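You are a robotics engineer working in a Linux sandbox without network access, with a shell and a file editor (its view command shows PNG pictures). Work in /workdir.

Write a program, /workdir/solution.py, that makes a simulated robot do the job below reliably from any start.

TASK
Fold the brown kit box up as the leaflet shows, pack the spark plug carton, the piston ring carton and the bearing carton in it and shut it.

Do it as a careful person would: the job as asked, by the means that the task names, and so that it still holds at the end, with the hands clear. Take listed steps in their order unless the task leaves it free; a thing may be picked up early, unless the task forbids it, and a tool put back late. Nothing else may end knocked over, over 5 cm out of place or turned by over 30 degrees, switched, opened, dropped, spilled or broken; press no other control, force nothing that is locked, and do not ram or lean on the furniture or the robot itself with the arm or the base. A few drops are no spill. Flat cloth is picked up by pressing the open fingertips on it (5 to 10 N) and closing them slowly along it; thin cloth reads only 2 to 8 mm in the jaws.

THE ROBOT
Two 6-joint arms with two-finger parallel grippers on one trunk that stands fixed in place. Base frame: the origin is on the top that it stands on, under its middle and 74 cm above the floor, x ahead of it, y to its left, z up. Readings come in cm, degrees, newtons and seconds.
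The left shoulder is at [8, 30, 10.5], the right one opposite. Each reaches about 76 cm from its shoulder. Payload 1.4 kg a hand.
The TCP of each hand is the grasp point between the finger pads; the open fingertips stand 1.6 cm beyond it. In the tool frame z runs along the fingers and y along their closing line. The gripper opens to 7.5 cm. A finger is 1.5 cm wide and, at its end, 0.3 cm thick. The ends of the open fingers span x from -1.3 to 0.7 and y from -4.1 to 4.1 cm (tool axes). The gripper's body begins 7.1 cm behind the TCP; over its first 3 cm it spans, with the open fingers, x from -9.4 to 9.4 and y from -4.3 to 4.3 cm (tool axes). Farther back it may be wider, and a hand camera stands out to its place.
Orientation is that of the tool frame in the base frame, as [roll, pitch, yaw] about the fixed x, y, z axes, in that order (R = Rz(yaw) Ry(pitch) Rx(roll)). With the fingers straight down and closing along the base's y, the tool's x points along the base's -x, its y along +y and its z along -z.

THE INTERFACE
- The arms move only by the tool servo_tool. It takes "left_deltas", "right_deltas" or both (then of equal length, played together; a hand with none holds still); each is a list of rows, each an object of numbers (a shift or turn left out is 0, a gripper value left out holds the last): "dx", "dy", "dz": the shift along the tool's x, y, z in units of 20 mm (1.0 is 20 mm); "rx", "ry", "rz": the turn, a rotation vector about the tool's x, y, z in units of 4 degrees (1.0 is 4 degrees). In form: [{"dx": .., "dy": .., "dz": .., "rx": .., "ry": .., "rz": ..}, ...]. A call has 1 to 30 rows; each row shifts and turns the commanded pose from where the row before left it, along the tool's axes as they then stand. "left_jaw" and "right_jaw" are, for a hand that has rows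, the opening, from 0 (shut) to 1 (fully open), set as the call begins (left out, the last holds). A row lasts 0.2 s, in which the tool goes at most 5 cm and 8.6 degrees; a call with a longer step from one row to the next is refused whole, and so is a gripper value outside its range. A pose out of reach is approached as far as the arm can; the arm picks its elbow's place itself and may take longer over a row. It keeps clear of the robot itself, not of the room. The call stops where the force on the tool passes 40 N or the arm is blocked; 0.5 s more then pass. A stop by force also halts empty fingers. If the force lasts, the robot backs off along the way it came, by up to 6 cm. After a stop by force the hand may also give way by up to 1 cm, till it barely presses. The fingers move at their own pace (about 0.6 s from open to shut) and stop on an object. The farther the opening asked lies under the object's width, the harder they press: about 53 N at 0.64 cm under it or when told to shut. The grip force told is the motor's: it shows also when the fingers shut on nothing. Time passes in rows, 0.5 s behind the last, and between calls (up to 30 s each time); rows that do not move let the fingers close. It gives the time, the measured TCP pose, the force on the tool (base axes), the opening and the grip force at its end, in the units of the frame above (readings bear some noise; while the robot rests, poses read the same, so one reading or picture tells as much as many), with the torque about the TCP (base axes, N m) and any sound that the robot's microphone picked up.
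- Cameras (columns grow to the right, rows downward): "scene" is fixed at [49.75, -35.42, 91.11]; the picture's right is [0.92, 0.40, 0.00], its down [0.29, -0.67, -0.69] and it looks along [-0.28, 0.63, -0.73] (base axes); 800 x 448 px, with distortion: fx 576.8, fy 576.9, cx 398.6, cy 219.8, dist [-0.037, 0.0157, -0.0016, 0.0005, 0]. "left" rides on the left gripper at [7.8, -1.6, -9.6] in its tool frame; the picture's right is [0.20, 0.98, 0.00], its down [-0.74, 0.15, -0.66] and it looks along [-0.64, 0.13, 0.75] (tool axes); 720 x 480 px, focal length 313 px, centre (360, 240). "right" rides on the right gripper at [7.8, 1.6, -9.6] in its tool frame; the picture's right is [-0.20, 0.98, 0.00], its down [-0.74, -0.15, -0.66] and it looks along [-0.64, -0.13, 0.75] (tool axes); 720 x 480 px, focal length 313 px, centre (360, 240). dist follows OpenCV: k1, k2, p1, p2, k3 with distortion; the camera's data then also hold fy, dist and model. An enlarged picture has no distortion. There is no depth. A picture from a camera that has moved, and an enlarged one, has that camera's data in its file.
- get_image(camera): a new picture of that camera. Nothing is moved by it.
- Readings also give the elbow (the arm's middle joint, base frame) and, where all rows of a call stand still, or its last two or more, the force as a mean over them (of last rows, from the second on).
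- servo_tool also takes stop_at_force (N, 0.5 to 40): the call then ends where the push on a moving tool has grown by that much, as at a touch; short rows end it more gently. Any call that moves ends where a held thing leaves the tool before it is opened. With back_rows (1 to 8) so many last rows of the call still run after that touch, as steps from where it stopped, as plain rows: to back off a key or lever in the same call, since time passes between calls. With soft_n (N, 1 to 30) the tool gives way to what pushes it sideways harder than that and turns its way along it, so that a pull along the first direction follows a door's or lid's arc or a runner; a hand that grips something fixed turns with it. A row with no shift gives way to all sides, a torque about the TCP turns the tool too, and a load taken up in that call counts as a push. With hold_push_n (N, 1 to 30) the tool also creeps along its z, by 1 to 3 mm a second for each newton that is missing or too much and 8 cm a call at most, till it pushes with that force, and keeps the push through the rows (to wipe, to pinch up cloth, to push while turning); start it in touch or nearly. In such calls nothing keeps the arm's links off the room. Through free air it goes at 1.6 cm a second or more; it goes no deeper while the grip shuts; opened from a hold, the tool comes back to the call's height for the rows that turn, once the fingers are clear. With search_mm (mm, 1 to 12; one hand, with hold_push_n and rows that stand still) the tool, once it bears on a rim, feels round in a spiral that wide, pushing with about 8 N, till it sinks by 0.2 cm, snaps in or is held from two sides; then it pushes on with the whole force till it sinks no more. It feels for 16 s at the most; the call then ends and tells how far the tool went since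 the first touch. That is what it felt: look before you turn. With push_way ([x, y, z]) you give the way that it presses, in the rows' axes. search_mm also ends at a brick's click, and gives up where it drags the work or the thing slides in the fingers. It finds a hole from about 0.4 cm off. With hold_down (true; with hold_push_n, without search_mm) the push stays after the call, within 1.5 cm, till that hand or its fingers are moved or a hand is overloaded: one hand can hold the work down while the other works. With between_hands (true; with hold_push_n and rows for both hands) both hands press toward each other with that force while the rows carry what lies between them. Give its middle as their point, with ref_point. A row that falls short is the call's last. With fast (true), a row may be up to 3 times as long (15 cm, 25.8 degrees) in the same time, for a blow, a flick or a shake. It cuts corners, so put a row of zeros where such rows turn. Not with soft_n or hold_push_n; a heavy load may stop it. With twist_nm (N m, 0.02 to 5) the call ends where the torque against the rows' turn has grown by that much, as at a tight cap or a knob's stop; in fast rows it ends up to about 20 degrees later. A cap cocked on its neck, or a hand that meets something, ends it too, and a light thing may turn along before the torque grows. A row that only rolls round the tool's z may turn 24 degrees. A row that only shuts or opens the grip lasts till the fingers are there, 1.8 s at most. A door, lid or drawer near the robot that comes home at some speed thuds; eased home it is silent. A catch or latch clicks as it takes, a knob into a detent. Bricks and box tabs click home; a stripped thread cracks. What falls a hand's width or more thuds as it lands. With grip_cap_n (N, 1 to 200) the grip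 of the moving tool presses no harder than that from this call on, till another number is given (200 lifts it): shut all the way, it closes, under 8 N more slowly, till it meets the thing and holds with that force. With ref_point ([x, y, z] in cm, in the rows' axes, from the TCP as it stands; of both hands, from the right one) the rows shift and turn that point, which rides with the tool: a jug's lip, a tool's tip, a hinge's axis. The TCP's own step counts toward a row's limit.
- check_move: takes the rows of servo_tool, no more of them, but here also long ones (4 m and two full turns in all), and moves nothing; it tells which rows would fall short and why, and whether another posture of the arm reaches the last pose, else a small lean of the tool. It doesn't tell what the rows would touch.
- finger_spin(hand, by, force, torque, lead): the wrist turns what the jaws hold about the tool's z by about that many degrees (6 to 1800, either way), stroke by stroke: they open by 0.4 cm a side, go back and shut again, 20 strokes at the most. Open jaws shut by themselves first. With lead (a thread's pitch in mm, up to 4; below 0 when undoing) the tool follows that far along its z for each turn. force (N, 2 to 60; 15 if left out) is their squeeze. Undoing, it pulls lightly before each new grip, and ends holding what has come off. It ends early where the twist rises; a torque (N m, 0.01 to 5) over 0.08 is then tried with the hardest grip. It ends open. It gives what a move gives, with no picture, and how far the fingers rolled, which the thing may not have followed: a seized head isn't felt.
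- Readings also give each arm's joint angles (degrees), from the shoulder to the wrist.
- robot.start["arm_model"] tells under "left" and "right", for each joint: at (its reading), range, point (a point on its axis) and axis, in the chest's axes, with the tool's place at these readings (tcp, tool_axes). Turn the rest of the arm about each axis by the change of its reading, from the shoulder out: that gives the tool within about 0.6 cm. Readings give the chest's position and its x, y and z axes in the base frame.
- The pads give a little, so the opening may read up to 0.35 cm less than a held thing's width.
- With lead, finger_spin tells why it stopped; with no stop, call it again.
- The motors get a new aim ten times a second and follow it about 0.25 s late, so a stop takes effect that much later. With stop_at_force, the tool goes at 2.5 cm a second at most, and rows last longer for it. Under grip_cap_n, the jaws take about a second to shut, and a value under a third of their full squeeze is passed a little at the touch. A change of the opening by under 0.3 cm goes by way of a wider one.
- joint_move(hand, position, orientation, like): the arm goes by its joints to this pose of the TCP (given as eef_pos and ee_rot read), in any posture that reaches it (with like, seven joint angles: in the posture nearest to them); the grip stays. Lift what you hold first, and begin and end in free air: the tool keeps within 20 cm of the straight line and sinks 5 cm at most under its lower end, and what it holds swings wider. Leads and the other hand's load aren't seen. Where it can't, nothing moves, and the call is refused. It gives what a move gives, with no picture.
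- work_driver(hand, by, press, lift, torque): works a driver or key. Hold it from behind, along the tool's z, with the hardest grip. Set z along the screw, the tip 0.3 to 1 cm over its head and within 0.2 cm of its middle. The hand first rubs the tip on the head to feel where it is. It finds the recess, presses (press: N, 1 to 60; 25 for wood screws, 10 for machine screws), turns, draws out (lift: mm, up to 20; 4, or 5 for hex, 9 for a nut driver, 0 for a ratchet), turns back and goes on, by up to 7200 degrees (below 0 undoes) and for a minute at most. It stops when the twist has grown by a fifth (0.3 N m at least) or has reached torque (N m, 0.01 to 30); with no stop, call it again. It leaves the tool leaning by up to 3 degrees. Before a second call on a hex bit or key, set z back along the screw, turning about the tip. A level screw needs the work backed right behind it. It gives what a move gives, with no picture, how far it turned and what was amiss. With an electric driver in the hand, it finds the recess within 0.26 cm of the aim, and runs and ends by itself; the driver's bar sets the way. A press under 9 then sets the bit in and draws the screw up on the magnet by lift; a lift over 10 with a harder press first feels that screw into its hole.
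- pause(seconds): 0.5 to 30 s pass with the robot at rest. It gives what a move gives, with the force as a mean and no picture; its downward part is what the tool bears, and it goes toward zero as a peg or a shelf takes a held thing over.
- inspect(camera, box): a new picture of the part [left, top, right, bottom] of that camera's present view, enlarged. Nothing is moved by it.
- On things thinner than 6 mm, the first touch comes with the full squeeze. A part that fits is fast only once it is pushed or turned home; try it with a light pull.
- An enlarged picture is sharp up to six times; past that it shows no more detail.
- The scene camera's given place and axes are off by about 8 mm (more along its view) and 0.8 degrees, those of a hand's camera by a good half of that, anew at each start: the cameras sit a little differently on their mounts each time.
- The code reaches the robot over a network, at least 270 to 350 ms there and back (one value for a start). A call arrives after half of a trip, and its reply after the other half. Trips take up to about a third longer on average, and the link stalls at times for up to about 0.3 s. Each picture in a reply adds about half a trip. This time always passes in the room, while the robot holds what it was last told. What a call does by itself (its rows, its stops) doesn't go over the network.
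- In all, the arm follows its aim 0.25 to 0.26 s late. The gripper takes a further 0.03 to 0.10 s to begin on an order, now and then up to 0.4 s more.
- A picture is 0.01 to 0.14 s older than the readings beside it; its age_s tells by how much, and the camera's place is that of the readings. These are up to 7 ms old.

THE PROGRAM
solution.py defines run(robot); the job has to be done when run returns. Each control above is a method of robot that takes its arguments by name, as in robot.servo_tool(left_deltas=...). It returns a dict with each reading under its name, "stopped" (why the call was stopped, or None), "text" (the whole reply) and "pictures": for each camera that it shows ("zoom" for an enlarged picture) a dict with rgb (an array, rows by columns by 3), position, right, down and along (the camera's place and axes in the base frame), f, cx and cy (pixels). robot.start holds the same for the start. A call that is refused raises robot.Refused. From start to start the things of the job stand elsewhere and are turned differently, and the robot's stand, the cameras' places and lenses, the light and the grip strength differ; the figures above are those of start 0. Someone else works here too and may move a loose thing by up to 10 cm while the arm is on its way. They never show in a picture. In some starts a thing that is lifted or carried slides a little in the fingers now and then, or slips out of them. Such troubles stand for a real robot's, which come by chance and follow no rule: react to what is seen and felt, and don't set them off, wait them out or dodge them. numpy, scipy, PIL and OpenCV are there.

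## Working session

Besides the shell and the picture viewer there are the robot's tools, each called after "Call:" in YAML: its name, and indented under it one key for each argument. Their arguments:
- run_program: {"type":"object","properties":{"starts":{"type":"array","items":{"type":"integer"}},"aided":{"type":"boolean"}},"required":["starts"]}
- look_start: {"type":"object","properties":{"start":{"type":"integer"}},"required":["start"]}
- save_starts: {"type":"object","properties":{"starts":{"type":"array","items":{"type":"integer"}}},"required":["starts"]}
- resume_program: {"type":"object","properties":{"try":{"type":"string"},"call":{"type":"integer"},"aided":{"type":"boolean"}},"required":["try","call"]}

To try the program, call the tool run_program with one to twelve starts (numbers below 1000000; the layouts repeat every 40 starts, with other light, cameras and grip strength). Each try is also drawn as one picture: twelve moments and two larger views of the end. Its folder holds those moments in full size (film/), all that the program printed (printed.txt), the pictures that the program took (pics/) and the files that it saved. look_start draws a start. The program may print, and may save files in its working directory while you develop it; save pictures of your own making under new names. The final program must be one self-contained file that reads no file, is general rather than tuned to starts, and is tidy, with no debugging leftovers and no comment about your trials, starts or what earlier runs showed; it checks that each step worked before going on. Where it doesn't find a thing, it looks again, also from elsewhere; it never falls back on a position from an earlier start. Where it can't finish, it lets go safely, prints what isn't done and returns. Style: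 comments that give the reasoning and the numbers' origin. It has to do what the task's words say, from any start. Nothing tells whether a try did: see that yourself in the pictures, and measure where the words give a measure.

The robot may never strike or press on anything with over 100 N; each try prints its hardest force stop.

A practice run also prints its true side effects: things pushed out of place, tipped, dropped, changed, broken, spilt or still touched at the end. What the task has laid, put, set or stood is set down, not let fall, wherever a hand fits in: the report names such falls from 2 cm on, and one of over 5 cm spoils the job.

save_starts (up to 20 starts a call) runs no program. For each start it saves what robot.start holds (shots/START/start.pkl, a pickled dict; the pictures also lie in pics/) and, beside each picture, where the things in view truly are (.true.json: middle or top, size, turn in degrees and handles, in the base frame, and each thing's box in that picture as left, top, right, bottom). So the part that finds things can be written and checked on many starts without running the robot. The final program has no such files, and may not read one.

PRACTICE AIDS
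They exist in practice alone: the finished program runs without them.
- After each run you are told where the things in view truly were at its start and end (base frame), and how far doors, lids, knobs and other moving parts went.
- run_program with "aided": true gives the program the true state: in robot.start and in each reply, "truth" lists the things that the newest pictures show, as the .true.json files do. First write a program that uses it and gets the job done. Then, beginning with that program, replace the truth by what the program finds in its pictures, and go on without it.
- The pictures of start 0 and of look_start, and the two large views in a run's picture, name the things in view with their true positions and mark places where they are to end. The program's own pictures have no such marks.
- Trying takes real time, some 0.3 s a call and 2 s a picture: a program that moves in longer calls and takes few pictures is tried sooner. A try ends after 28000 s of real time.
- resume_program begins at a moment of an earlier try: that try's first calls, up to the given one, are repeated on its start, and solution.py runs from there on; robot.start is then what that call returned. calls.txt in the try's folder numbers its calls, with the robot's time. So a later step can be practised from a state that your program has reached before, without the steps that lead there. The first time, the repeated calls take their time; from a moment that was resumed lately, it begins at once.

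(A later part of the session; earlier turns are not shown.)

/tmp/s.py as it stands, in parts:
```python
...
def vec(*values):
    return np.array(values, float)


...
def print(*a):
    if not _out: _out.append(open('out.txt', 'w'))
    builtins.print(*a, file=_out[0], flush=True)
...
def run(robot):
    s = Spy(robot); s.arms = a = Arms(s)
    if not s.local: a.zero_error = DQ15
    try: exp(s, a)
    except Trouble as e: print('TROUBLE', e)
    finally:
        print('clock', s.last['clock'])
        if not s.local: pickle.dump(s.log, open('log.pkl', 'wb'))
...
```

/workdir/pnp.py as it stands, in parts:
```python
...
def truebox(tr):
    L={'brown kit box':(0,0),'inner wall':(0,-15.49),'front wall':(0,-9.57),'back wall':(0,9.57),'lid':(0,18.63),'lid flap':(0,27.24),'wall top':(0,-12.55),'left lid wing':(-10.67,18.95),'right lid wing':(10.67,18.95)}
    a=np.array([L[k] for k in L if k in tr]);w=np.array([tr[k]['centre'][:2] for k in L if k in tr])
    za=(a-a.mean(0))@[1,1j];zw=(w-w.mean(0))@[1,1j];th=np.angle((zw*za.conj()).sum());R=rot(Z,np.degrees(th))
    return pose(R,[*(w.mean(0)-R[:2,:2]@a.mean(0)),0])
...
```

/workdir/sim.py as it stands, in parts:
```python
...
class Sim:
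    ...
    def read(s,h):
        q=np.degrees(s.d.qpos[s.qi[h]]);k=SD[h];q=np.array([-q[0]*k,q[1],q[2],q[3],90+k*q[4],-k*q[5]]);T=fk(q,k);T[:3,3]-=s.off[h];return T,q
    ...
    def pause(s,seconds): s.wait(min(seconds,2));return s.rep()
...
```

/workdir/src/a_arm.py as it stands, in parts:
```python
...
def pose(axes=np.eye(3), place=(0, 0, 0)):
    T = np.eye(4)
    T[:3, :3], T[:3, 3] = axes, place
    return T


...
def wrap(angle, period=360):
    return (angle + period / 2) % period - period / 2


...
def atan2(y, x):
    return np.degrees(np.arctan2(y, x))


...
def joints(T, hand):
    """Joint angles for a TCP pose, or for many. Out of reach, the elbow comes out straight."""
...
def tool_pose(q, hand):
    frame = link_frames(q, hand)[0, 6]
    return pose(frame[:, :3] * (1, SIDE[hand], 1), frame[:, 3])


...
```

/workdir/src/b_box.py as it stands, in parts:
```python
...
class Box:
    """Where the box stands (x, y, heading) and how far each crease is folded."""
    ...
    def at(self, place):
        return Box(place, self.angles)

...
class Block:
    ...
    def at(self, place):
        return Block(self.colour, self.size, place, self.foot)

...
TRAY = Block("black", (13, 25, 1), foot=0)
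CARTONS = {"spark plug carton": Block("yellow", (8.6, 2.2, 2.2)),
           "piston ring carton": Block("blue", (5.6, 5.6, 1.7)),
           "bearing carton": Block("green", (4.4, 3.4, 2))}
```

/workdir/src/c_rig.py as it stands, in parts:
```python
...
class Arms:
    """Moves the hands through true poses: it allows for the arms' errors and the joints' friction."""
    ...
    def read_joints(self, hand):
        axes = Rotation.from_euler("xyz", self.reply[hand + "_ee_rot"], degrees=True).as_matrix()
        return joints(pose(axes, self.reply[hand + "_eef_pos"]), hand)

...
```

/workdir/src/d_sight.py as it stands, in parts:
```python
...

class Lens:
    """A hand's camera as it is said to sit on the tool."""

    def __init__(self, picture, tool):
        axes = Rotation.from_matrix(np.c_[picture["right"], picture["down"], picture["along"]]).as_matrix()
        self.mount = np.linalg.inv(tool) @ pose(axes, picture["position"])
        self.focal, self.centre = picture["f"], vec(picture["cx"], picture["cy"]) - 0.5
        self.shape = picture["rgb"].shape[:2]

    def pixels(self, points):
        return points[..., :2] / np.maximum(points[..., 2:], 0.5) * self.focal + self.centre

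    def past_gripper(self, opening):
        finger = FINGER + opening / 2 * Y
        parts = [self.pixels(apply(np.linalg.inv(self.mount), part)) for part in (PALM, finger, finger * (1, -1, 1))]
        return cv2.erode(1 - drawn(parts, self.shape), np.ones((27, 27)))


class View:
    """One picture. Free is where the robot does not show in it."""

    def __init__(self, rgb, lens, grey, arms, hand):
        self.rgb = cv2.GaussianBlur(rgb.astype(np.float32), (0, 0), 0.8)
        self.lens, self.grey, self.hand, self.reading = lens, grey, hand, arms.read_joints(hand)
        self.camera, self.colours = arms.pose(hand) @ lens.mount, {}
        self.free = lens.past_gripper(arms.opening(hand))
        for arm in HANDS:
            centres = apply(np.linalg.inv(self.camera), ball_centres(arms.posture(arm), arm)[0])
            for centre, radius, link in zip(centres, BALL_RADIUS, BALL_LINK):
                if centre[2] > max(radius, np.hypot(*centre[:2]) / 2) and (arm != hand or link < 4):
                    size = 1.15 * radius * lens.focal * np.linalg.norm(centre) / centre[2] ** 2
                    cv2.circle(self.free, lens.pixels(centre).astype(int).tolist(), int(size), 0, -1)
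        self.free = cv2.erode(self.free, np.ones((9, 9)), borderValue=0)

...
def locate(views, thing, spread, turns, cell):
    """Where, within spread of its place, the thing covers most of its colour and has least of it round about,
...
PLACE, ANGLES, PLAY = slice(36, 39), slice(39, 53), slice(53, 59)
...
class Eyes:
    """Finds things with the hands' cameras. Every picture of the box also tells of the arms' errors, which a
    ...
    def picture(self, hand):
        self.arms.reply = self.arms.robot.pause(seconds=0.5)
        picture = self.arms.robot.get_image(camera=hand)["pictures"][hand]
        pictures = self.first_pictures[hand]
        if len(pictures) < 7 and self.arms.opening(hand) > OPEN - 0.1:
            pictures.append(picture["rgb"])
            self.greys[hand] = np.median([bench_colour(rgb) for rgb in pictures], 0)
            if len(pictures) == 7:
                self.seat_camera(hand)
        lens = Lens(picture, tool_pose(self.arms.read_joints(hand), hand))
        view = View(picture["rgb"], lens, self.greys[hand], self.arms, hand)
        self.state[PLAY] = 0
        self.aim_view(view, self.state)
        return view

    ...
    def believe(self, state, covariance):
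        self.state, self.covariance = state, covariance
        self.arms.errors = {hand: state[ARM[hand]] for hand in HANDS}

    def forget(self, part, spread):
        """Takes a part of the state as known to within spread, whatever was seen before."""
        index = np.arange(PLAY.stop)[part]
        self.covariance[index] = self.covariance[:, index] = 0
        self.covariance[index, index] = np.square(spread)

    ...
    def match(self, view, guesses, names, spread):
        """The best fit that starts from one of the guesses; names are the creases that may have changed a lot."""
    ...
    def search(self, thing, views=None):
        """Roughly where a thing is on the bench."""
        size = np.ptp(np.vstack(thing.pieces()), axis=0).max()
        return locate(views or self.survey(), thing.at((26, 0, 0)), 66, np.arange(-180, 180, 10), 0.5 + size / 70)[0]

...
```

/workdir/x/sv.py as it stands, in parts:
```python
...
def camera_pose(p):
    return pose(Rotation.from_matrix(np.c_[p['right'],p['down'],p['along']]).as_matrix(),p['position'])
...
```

```bash
cd /workdir && python3 - <<'E'
s=open('src/d_sight.py').read()
s=s.replace('''class Lens:
''','''def camera_pose(picture):
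    axes = Rotation.from_matrix(np.c_[picture["right"], picture["down"], picture["along"]]).as_matrix()
    return pose(axes, picture["position"])


class Lens:
''').replace('''        axes = Rotation.from_matrix(np.c_[picture["right"], picture["down"], picture["along"]]).as_matrix()
        self.mount = np.linalg.inv(tool) @ pose(axes, picture["position"])
''','''        self.mount = np.linalg.inv(tool) @ camera_pose(picture)
''')
s=s.replace('''    def __init__(self, rgb, lens, grey, arms, hand):
        self.rgb = cv2.GaussianBlur(rgb.astype(np.float32), (0, 0), 0.8)
        self.lens, self.grey, self.hand, self.reading = lens, grey, hand, arms.read_joints(hand)
''','''    def __init__(self, picture, lens, grey, arms, hand):
        self.rgb = cv2.GaussianBlur(picture["rgb"].astype(np.float32), (0, 0), 0.8)
        self.lens, self.grey, self.hand = lens, grey, hand
        self.reading = joints(camera_pose(picture) @ np.linalg.inv(lens.mount), hand)
''')
s=s.replace('''        self.arms.reply = self.arms.robot.pause(seconds=0.5)
''','').replace('''        lens = Lens(picture, tool_pose(self.arms.read_joints(hand), hand))
        view = View(picture["rgb"], lens,''','''        view = View(picture, self.lenses[hand],''')
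open('src/d_sight.py','w').write(s)
E
cat > vt1.py <<'E'
import pickle,glob,subprocess,sys,time,multiprocessing as mp
import pnp
exec(subprocess.run('cat src/[a-d]_*.py',shell=True,capture_output=True,text=True).stdout)
np.set_printoptions(precision=1,suppress=True,linewidth=220);cv2.setNumThreads(1)
def one(d):
    L=pickle.load(open(d+'/log.pkl','rb'));tr={};o=[d]
    for e in L: tr.update(e['truth'])
    B=pnp.truebox(tr);tb=vec(*B[:2,3],atan2(B[1,0],B[0,0]))
    class R: start=dict(L[0]['read'],pictures=L[0]['pics']);get_image=lambda camera:dict(pictures=R.e['pics'])
    a=Arms(R);ey=Eyes(a);E=[e for e in L[1:] if e['pics']]
    def pic(e): R.e=e;a.reply=e['read'];return ey.picture(list(e['pics'])[0])
    V=[pic(e) for e in E[:4]];t=time.time();b=ey.search(Box((0,0,0)),V);df=lambda p,t,per=360:vec(*(p-t)[:2],wrap(p[2]-t[2],per));o+=['search',df(b.place,tb),'%.1fs'%(time.time()-t)]
    K={'spares tray':TRAY,**CARTONS};tp=lambda n:vec(*tr[n]['centre'][:2],tr[n]['yaw'])
    for n,k in K.items(): o+=[df(ey.search(k,V).place,tp(n),90 if 'ring c' in n else 180)]
    o+=['%.1fs\n'%(time.time()-t)];ey.forget(PLACE,(10,10,30));t=time.time()
    for i,e in enumerate(E):
        v=V[i] if i<4 else pic(e)
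        for sp in(0,12):
            f=ey.match(v,[b],[],sp)
            if f and f.borne.sum()>.62*f.seen.sum() and f.surprise<40: ey.believe(f.state,f.covariance);b=f.box;o+=['%s%d/%d'%('*'*(sp>0),100*f.borne.sum()/f.seen.sum(),f.surprise)];break
        else: o+=['(%d/%d)'%(100*f.borne.sum()/f.seen.sum(),f.surprise) if f else '-']
    o+=['%.0fs\n'%(time.time()-t),df(b.place,tb),ey.state[:18],ey.state[18:36],'\n']
    for e in(E[-1],E[12]):
      v=pic(e)
      for n,k in K.items():
        f,sc=locate([v],k.at(tp(n)+(3,4,40)),14,np.arange(-90,90,10),.4);f,sc=locate([v],f,1.5,np.arange(-12,13,1.5),.15)
        T=B@np.linalg.inv(b.frame)@f.frame;o+=[df(vec(*T[:2,3],atan2(T[1,0],T[0,0])),tp(n),90 if 'ring c' in n else 180),'%.2f'%sc]
    return o
with mp.Pool(2) as p:
    for o in p.imap(one,sorted(glob.glob('runs/049*'))): print(*o)
E
time OMP_NUM_THREADS=1 python3 vt1.py
```

```text
runs/049_start14 search [-0.3  0.1  2. ] 0.4s [-0.3 -0.2  3. ] [-0.1 -0.1  3. ] [ 0.1 -0.2  3. ] [ 0.1 -0.5  3. ] 1.7s
 - - 100/0 - (46/0) 83/1 97/0 100/0 100/1 100/0 100/0 - - 83/1 99/3 88/0 - 100/1 100/0 98/0 100/0 100/0 9s
 [-0.4  0.3  0.6] [-0.6  0.4 -0.2  1.4  0.1 -0.6  0.3  0.1 -0.1 -0.1 -0.7 -0.  -0.4 -0.3  0.6  0.  -0.2 -0.2] [ 0.7 -0.   0.  -1.1  1.5  2.7 -0.3 -0.1  0.1 -0.2 -0.5  0.   0.6 -0.  -0.7  0.3 -0.2 -0.2] 
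 [-0.1 -0.1 -0.6] 0.55 [ 0.1  0.3 -0.6] 0.88 [0.2 0.3 2.4] 0.84 [ 0.1  0.1 -1.6] 0.93 [-0.4 -0.1 -0.6] 0.68 [14.2 -6.5 47.9] 0.07 [-0.1  0.   2.4] 0.81 [-0.1 -0.1  0.9] 0.90
runs/049_start15 search [2.6 0.8 2.2] 0.3s [ 0.3  0.1 -3. ] [ 0.6  2.3 -3. ] [  0.2   1.5 -13. ] [ 0.3  0.4 17. ] 1.5s
 62/1 100/2 - - 100/2 (48/1) 73/2 100/3 87/3 (56/0) 69/3 100/0 - 100/0 96/1 (42/1) 98/0 100/1 100/0 100/0 96/0 100/0 12s
 [-0.7 -0.3 -0.2] [-0.9 -0.6  0.3  1.1 -3.6 -2.5  0.1  0.  -0.  -0.   0.1  0.2  0.4 -0.4  0.7  0.3 -0.   0. ] [-0.2 -0.1  0.8  0.  -0.5 -2.6 -0.1 -0.   0.  -0.  -0.5 -0.2 -0.3 -0.2 -0.1  0.1 -0.   0. ] 
 [-0.3 -0.4  0.2] 0.60 [-0.   0.3  1.7] 0.87 [-0.   0.   1.7] 0.85 [0.  0.1 0.2] 0.93 [0.3 0.2 0.2] 0.56 [0.1 0.2 0.2] 0.86 [0.3 0.1 0.2] 0.69 [0.2 0.1 0.2] 0.92
runs/049_start2 search [ 0.9 -2.1  0.8] 0.3s [-0.7 -0.9 -5. ] [-1.2 -0.2 -5. ] [-1.  -0.9 -5. ] [-0.7 -1.2 -5. ] 1.5s
 (34/0) (47/0) - - (2/0) (47/0) 92/0 (44/0) 78/1 97/2 99/0 99/0 - 63/3 85/1 91/0 100/0 99/1 99/0 99/0 98/0 96/0 12s
 [ 0.  -0.   1.1] [-0.9  0.3  0.4  2.1 -0.1  3.1  0.4  0.1 -0.  -0.4 -0.8 -0.  -0.6 -0.3  0.5  0.1  0.   0. ] [ 1.   0.6 -0.2 -2.   0.2 -2.6 -0.4 -0.1 -0.1 -0.1 -0.9  0.   0.1 -0.2  0.1  0.  -0.  -0.1] 
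 [ 0.2 -0.1  0.4] 0.56 [ 0.1  0.2 -1.1] 0.70 [ 0.1  0.1 -4.1] 0.83 [ 0.1  0.2 -3.1] 0.90 [0.4 0.4 0.4] 0.49 [ 0.2  0.  -1.1] 0.75 [ 0.1 -0.   0.4] 0.91 [ 0.4 -0.8  0.4] 0.31
runs/049_start24 search [  10.8   -5.3 -176.3] 0.2s [ 20.7 -41.5  10. ] [-0.4 -3.7  0. ] [-0.  -3.9 10. ] [ 0.1 -3.4 40. ] 1.2s
 (23/0) (11/0) - - (24/0) (11/1) - (22/0) (31/0) (15/0) (16/0) (4/0) (18/0) (18/0) (9/0) (18/0) (27/0) (11/1) - (33/0) (35/1) (39/0) 15s
 [  10.8   -5.3 -176.3] [ 0.   0.   0.   0.   0.   0.   0.   0.   0.   0.   0.   0.   0.5 -0.2  0.1  0.   0.1  0. ] [ 0.   0.   0.   0.   0.   0.   0.   0.   0.   0.   0.   0.   0.   0.1  0.2 -0.   0.  -0. ] 
 [-11.4  51.5  -5.2] 0.33 [ 4.5 48.  -3.7] 0.76 [-10.2  51.4  -5.2] 0.72 [-26.6  55.   -4.7] 0.79 [-9.5 53.6 -3.7] 0.39 [ 7.2 50.6 -3.7] 0.76 [-8.5 53.5 -8.2] 0.80 [-25.3  57.3  -5.2] 0.83
runs/049_start29 search [ 0.9  2.2 -3.8] 0.2s [ 0.7  2.2 -3. ] [-2.1 23.2 -3. ] [-0.1  1.4  7. ] [  1.    1.2 -13. ] 1.2s
 (53/0) (13/0) - - (30/0) *83/0 (32/4) 100/3 99/2 99/2 98/0 100/0 - (12/0) (5/0) (46/1) (13/0) (11/0) (14/0) (27/0) 97/1 (57/2) 12s
 [0.7 0.2 0.1] [-0.2 -0.2  0.4 -2.6  0.2  1.3 -0.1  0.1  0.2  0.3 -0.4  0.2 -0.4 -0.1 -0.3 -0.4  0.4  0.5] [-0.5  0.1  0.   0.6  0.9  2.3  0.1 -0.1  0.1  0.   0.1 -0.1 -0.2  0.   0.2 -0.  -0.  -0. ] 
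 [ 0.2  0.7 -0.1] 0.62 [ 0.9  1.6 -0.1] 0.86 [ 0.   1.1 -3.1] 0.78 [-0.   1.8 -0.1] 0.83 [-0.1  0.2 -0.1] 0.56 [ 0.2 -0.1 -1.6] 0.82 [ 0.1 -0.  -1.6] 0.91 [ 0.1 -0.  -0.1] 0.94
runs/049_start31 search [ 22.4 104.1  75.8] 0.2s [-1.   2.8  4. ] [-0.1  3.   4. ] [-1.  3.  4.] [-1.4  3.2  4. ] 1.3s
 - (59/1) (32/3) - - - - - - - - - - - - - - - - - - (15/0) 5s
 [ 22.4 104.1  75.8] [ 0.   0.   0.   0.   0.   0.   0.   0.   0.   0.   0.   0.  -0.4 -0.  -0.   0.  -0.1 -0. ] [ 0.   0.   0.   0.   0.   0.   0.   0.   0.   0.   0.   0.  -0.  -0.3  0.1  0.   0.  -0. ] 
 [-58.  -34.4 -81.8] 0.40 [-48.  -39.  -80.3] 0.63 [-57.7 -35.    6.7] 0.85 [-67.8 -30.4   9.7] 0.95 [-59.1 -34.3 -74.3] 0.48 [-50.1 -38.3 -71.3] 0.85 [-59.  -34.9  18.7] 0.88 [-68.7 -31.3  17.2] 0.88
runs/049_start4 search [ 1.8 -0.2 12.9] 0.2s [-1. -0.  0.] [ 0.6 -0.3  0. ] [ 0.9 -0.7  0. ] [-1.4  0.3  0. ] 1.1s
 94/0 - - (59/2) (57/5) - 89/4 99/1 100/1 95/0 82/0 100/0 94/0 82/0 100/2 98/0 100/0 100/0 94/0 97/1 100/0 100/0 9s
 [-0.2  0.2 -0.1] [-0.1  0.3 -0.3  0.9 -1.2 -5.7  0.  -0.1 -0.3  0.2 -0.4  0.   0.1  0.1  0.8  0.2 -0.   0.2] [-0.2  0.3  0.1  0.3 -1.   1.3 -0.   0.1  0.   0.  -0.5 -0.1  0.6 -0.3 -0.4 -0.2  0.  -0.1] 
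 [ 0.2 -0.1  0.1] 0.63 [-0.   0.3  1.6] 0.79 [-0.   0.2  0.1] 0.90 [-0.2  0.4  0.1] 0.90 [ 0.2 -0.1  0.1] 0.33 [ 0.1 -0.5  0.1] 0.88 [-0.  -0.4  1.6] 0.91 [-0.  -0.4  1.6] 0.87
runs/049_start7 search [ 0.7 -1.   4.3] 0.2s [-0.2 -2.2  3. ] [-0.3 -1.9 -7. ] [ 0.1 -3.7 -7. ] [-0.3 -2.3 13. ] 1.2s
 100/0 98/0 - - 78/3 100/1 100/1 98/1 100/0 99/0 95/0 94/0 100/0 (4/0) (58/1) (36/1) (16/1) 96/1 93/1 (48/0) 98/2 - 9s
 [-1.  -0.1 -0.4] [ 0.6  0.1  1.  -0.   0.8  1.9 -0.2  0.   0.1  0.1 -0.7 -0.  -0.2  0.   0.2  0.   0.3  0.3] [-0.3  1.1  0.1  2.2 -0.9 -1.4  0.2 -0.  -0.1  0.  -0.9  0.1  0.7  0.   0.6  0.   0.  -0.1] 
 [ 0.4 -0.1  0.4] 0.38 [-0.1  0.3 -1.6] 0.11 [-0.2  0.5 -1.1] 0.54 [ 0.1  0.2 -1.6] 0.28 [0.4 0.2 0.4] 0.59 [ 0.2 -0.1  0.4] 0.79 [0.2 0.2 3.4] 0.79 [ 0.2 -0.2  4.9] 0.85
real	0m56.785s
user	1m40.418s
sys	0m7.220s
```

```bash
cd /workdir && ls -la . src x && wc -l src/*.py && cat mk
```

```text
.:
total 228
drwxr-xr-x 10 agent agent  4096 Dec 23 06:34 .
drwxr-xr-x 22 root  root   4096 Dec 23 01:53 ..
-rw-r--r--  1 agent agent  1897 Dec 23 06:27 cal1.py
-rw-r--r--  1 agent agent  2055 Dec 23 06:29 cal2.py
-rw-r--r--  1 agent agent  1800 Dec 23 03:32 dry.py
-rw-r--r--  1 agent agent   578 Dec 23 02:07 e1.py
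-rw-r--r--  1 agent agent  1072 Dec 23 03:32 e2.py
-rw-r--r--  1 agent agent  1795 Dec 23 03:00 e3.py
-rwxr-xr-x  1 agent agent   232 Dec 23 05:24 fl
-rwxr-xr-x  1 agent agent   282 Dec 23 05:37 fl2
-rw-r--r--  1 agent agent  1615 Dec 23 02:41 kfit.py
-rw-r--r--  1 agent agent  1428 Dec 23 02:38 kin.py
-rw-r--r--  1 agent agent  1134 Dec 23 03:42 lb.py
-rw-r--r--  1 agent agent  1073 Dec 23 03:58 lg.py
-rw-r--r--  1 agent agent  5999 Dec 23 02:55 lib0.py
-rw-r--r--  1 agent agent   486 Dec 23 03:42 ls.py
-rwxr-xr-x  1 agent agent   123 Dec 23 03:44 mk
-rw-r--r--  1 agent agent   694 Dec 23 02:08 mont.py
drwxr-xr-x  3 agent agent  4096 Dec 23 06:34 old
drwxr-xr-x  2 agent agent  4096 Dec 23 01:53 pics
-rw-r--r--  1 agent agent  1409 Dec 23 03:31 plan.py
-rw-r--r--  1 agent agent  3725 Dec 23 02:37 pnp.py
-rwxr-xr-x  1 agent agent    75 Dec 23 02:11 pr
-rw-r--r--  1 agent agent   616 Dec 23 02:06 rect0.py
drwxr-xr-x 56 agent agent  4096 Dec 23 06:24 runs
-rw-r--r--  1 agent agent   955 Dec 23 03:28 selfc.py
-rw-r--r--  1 agent agent  3086 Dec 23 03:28 selffit.py
drwxr-xr-x 42 agent agent  4096 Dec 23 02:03 shots
-rw-r--r--  1 agent agent 13814 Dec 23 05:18 sim.py
-rw-r--r--  1 agent agent 43785 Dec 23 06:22 solution.py
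-rw-r--r--  1 agent agent  2208 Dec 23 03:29 spheres.npy
drwxr-xr-x  2 agent agent  4096 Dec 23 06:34 src
-rw-r--r--  1 agent agent  2491 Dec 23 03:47 st.py
drwxr-xr-x  3 agent agent  4096 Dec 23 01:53 start0
-rw-r--r--  1 agent agent  1169 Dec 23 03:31 t1.py
-rw-r--r--  1 agent agent  1350 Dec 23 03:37 t2.py
-rw-r--r--  1 agent agent  1079 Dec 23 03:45 top.py
drwxr-xr-x  2 agent agent  4096 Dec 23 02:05 v
-rw-r--r--  1 agent agent  2007 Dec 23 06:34 vt1.py
drwxr-xr-x  2 agent agent  4096 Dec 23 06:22 x

src:
total 84
drwxr-xr-x  2 agent agent  4096 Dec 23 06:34 .
drwxr-xr-x 10 agent agent  4096 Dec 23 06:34 ..
-rw-r--r--  1 agent agent  9137 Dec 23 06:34 a_arm.py
-rw-r--r--  1 agent agent  5637 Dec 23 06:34 b_box.py
-rw-r--r--  1 agent agent  7161 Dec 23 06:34 c_rig.py
-rw-r--r--  1 agent agent 23467 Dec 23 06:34 d_sight.py
-rw-r--r--  1 agent agent  3491 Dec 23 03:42 dev.py
-rw-r--r--  1 agent agent 11108 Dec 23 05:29 e_fold.py
-rw-r--r--  1 agent agent  6967 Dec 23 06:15 f_job.py

x:
total 136
drwxr-xr-x  2 agent agent 4096 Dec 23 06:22 .
drwxr-xr-x 10 agent agent 4096 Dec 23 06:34 ..
-rw-r--r--  1 agent agent  694 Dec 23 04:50 ear.py
-rw-r--r--  1 agent agent 1342 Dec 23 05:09 lib.py
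-rw-r--r--  1 agent agent 3113 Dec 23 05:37 lid.py
-rw-r--r--  1 agent agent 3760 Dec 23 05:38 lid2.py
-rw-r--r--  1 agent agent 3491 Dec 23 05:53 lid3.py
-rw-r--r--  1 agent agent 4419 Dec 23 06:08 lid4.py
-rw-r--r--  1 agent agent 4115 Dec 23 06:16 lid5.py
-rw-r--r--  1 agent agent  644 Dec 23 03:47 r1.py
-rw-r--r--  1 agent agent 3555 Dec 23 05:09 r10.py
-rw-r--r--  1 agent agent 3444 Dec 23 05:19 r11.py
-rw-r--r--  1 agent agent  669 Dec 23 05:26 r12.py
-rw-r--r--  1 agent agent  447 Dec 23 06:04 r13.py
-rw-r--r--  1 agent agent 3987 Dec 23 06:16 r14.py
-rw-r--r--  1 agent agent  237 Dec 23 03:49 r2.py
-rw-r--r--  1 agent agent  388 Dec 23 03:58 r3.py
-rw-r--r--  1 agent agent  875 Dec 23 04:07 r4.py
-rw-r--r--  1 agent agent  374 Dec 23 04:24 r5.py
-rw-r--r--  1 agent agent  761 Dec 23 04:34 r6.py
-rw-r--r--  1 agent agent  531 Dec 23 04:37 r7.py
-rw-r--r--  1 agent agent  987 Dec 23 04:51 r8.py
-rw-r--r--  1 agent agent  437 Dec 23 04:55 r9.py
-rw-r--r--  1 agent agent  676 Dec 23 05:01 roll.py
-rw-r--r--  1 agent agent 2578 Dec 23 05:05 roll2.py
-rw-r--r--  1 agent agent 3744 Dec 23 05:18 roll3.py
-rw-r--r--  1 agent agent 1293 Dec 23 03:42 scoop.py
-rw-r--r--  1 agent agent 1138 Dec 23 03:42 side.py
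-rw-r--r--  1 agent agent 3178 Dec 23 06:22 sv.py
-rw-r--r--  1 agent agent 4358 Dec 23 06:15 t.py
-rw-r--r--  1 agent agent  683 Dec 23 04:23 tip.py
  224 src/a_arm.py
  125 src/b_box.py
  142 src/c_rig.py
  413 src/d_sight.py
   53 src/dev.py
  213 src/e_fold.py
  138 src/f_job.py
 1308 total
#!/bin/bash
# mk exp.py [out]: experiment build
cd /workdir; cat src/[a-f]_*.py src/dev.py x/lib.py $1 > ${2:-solution.py}
```

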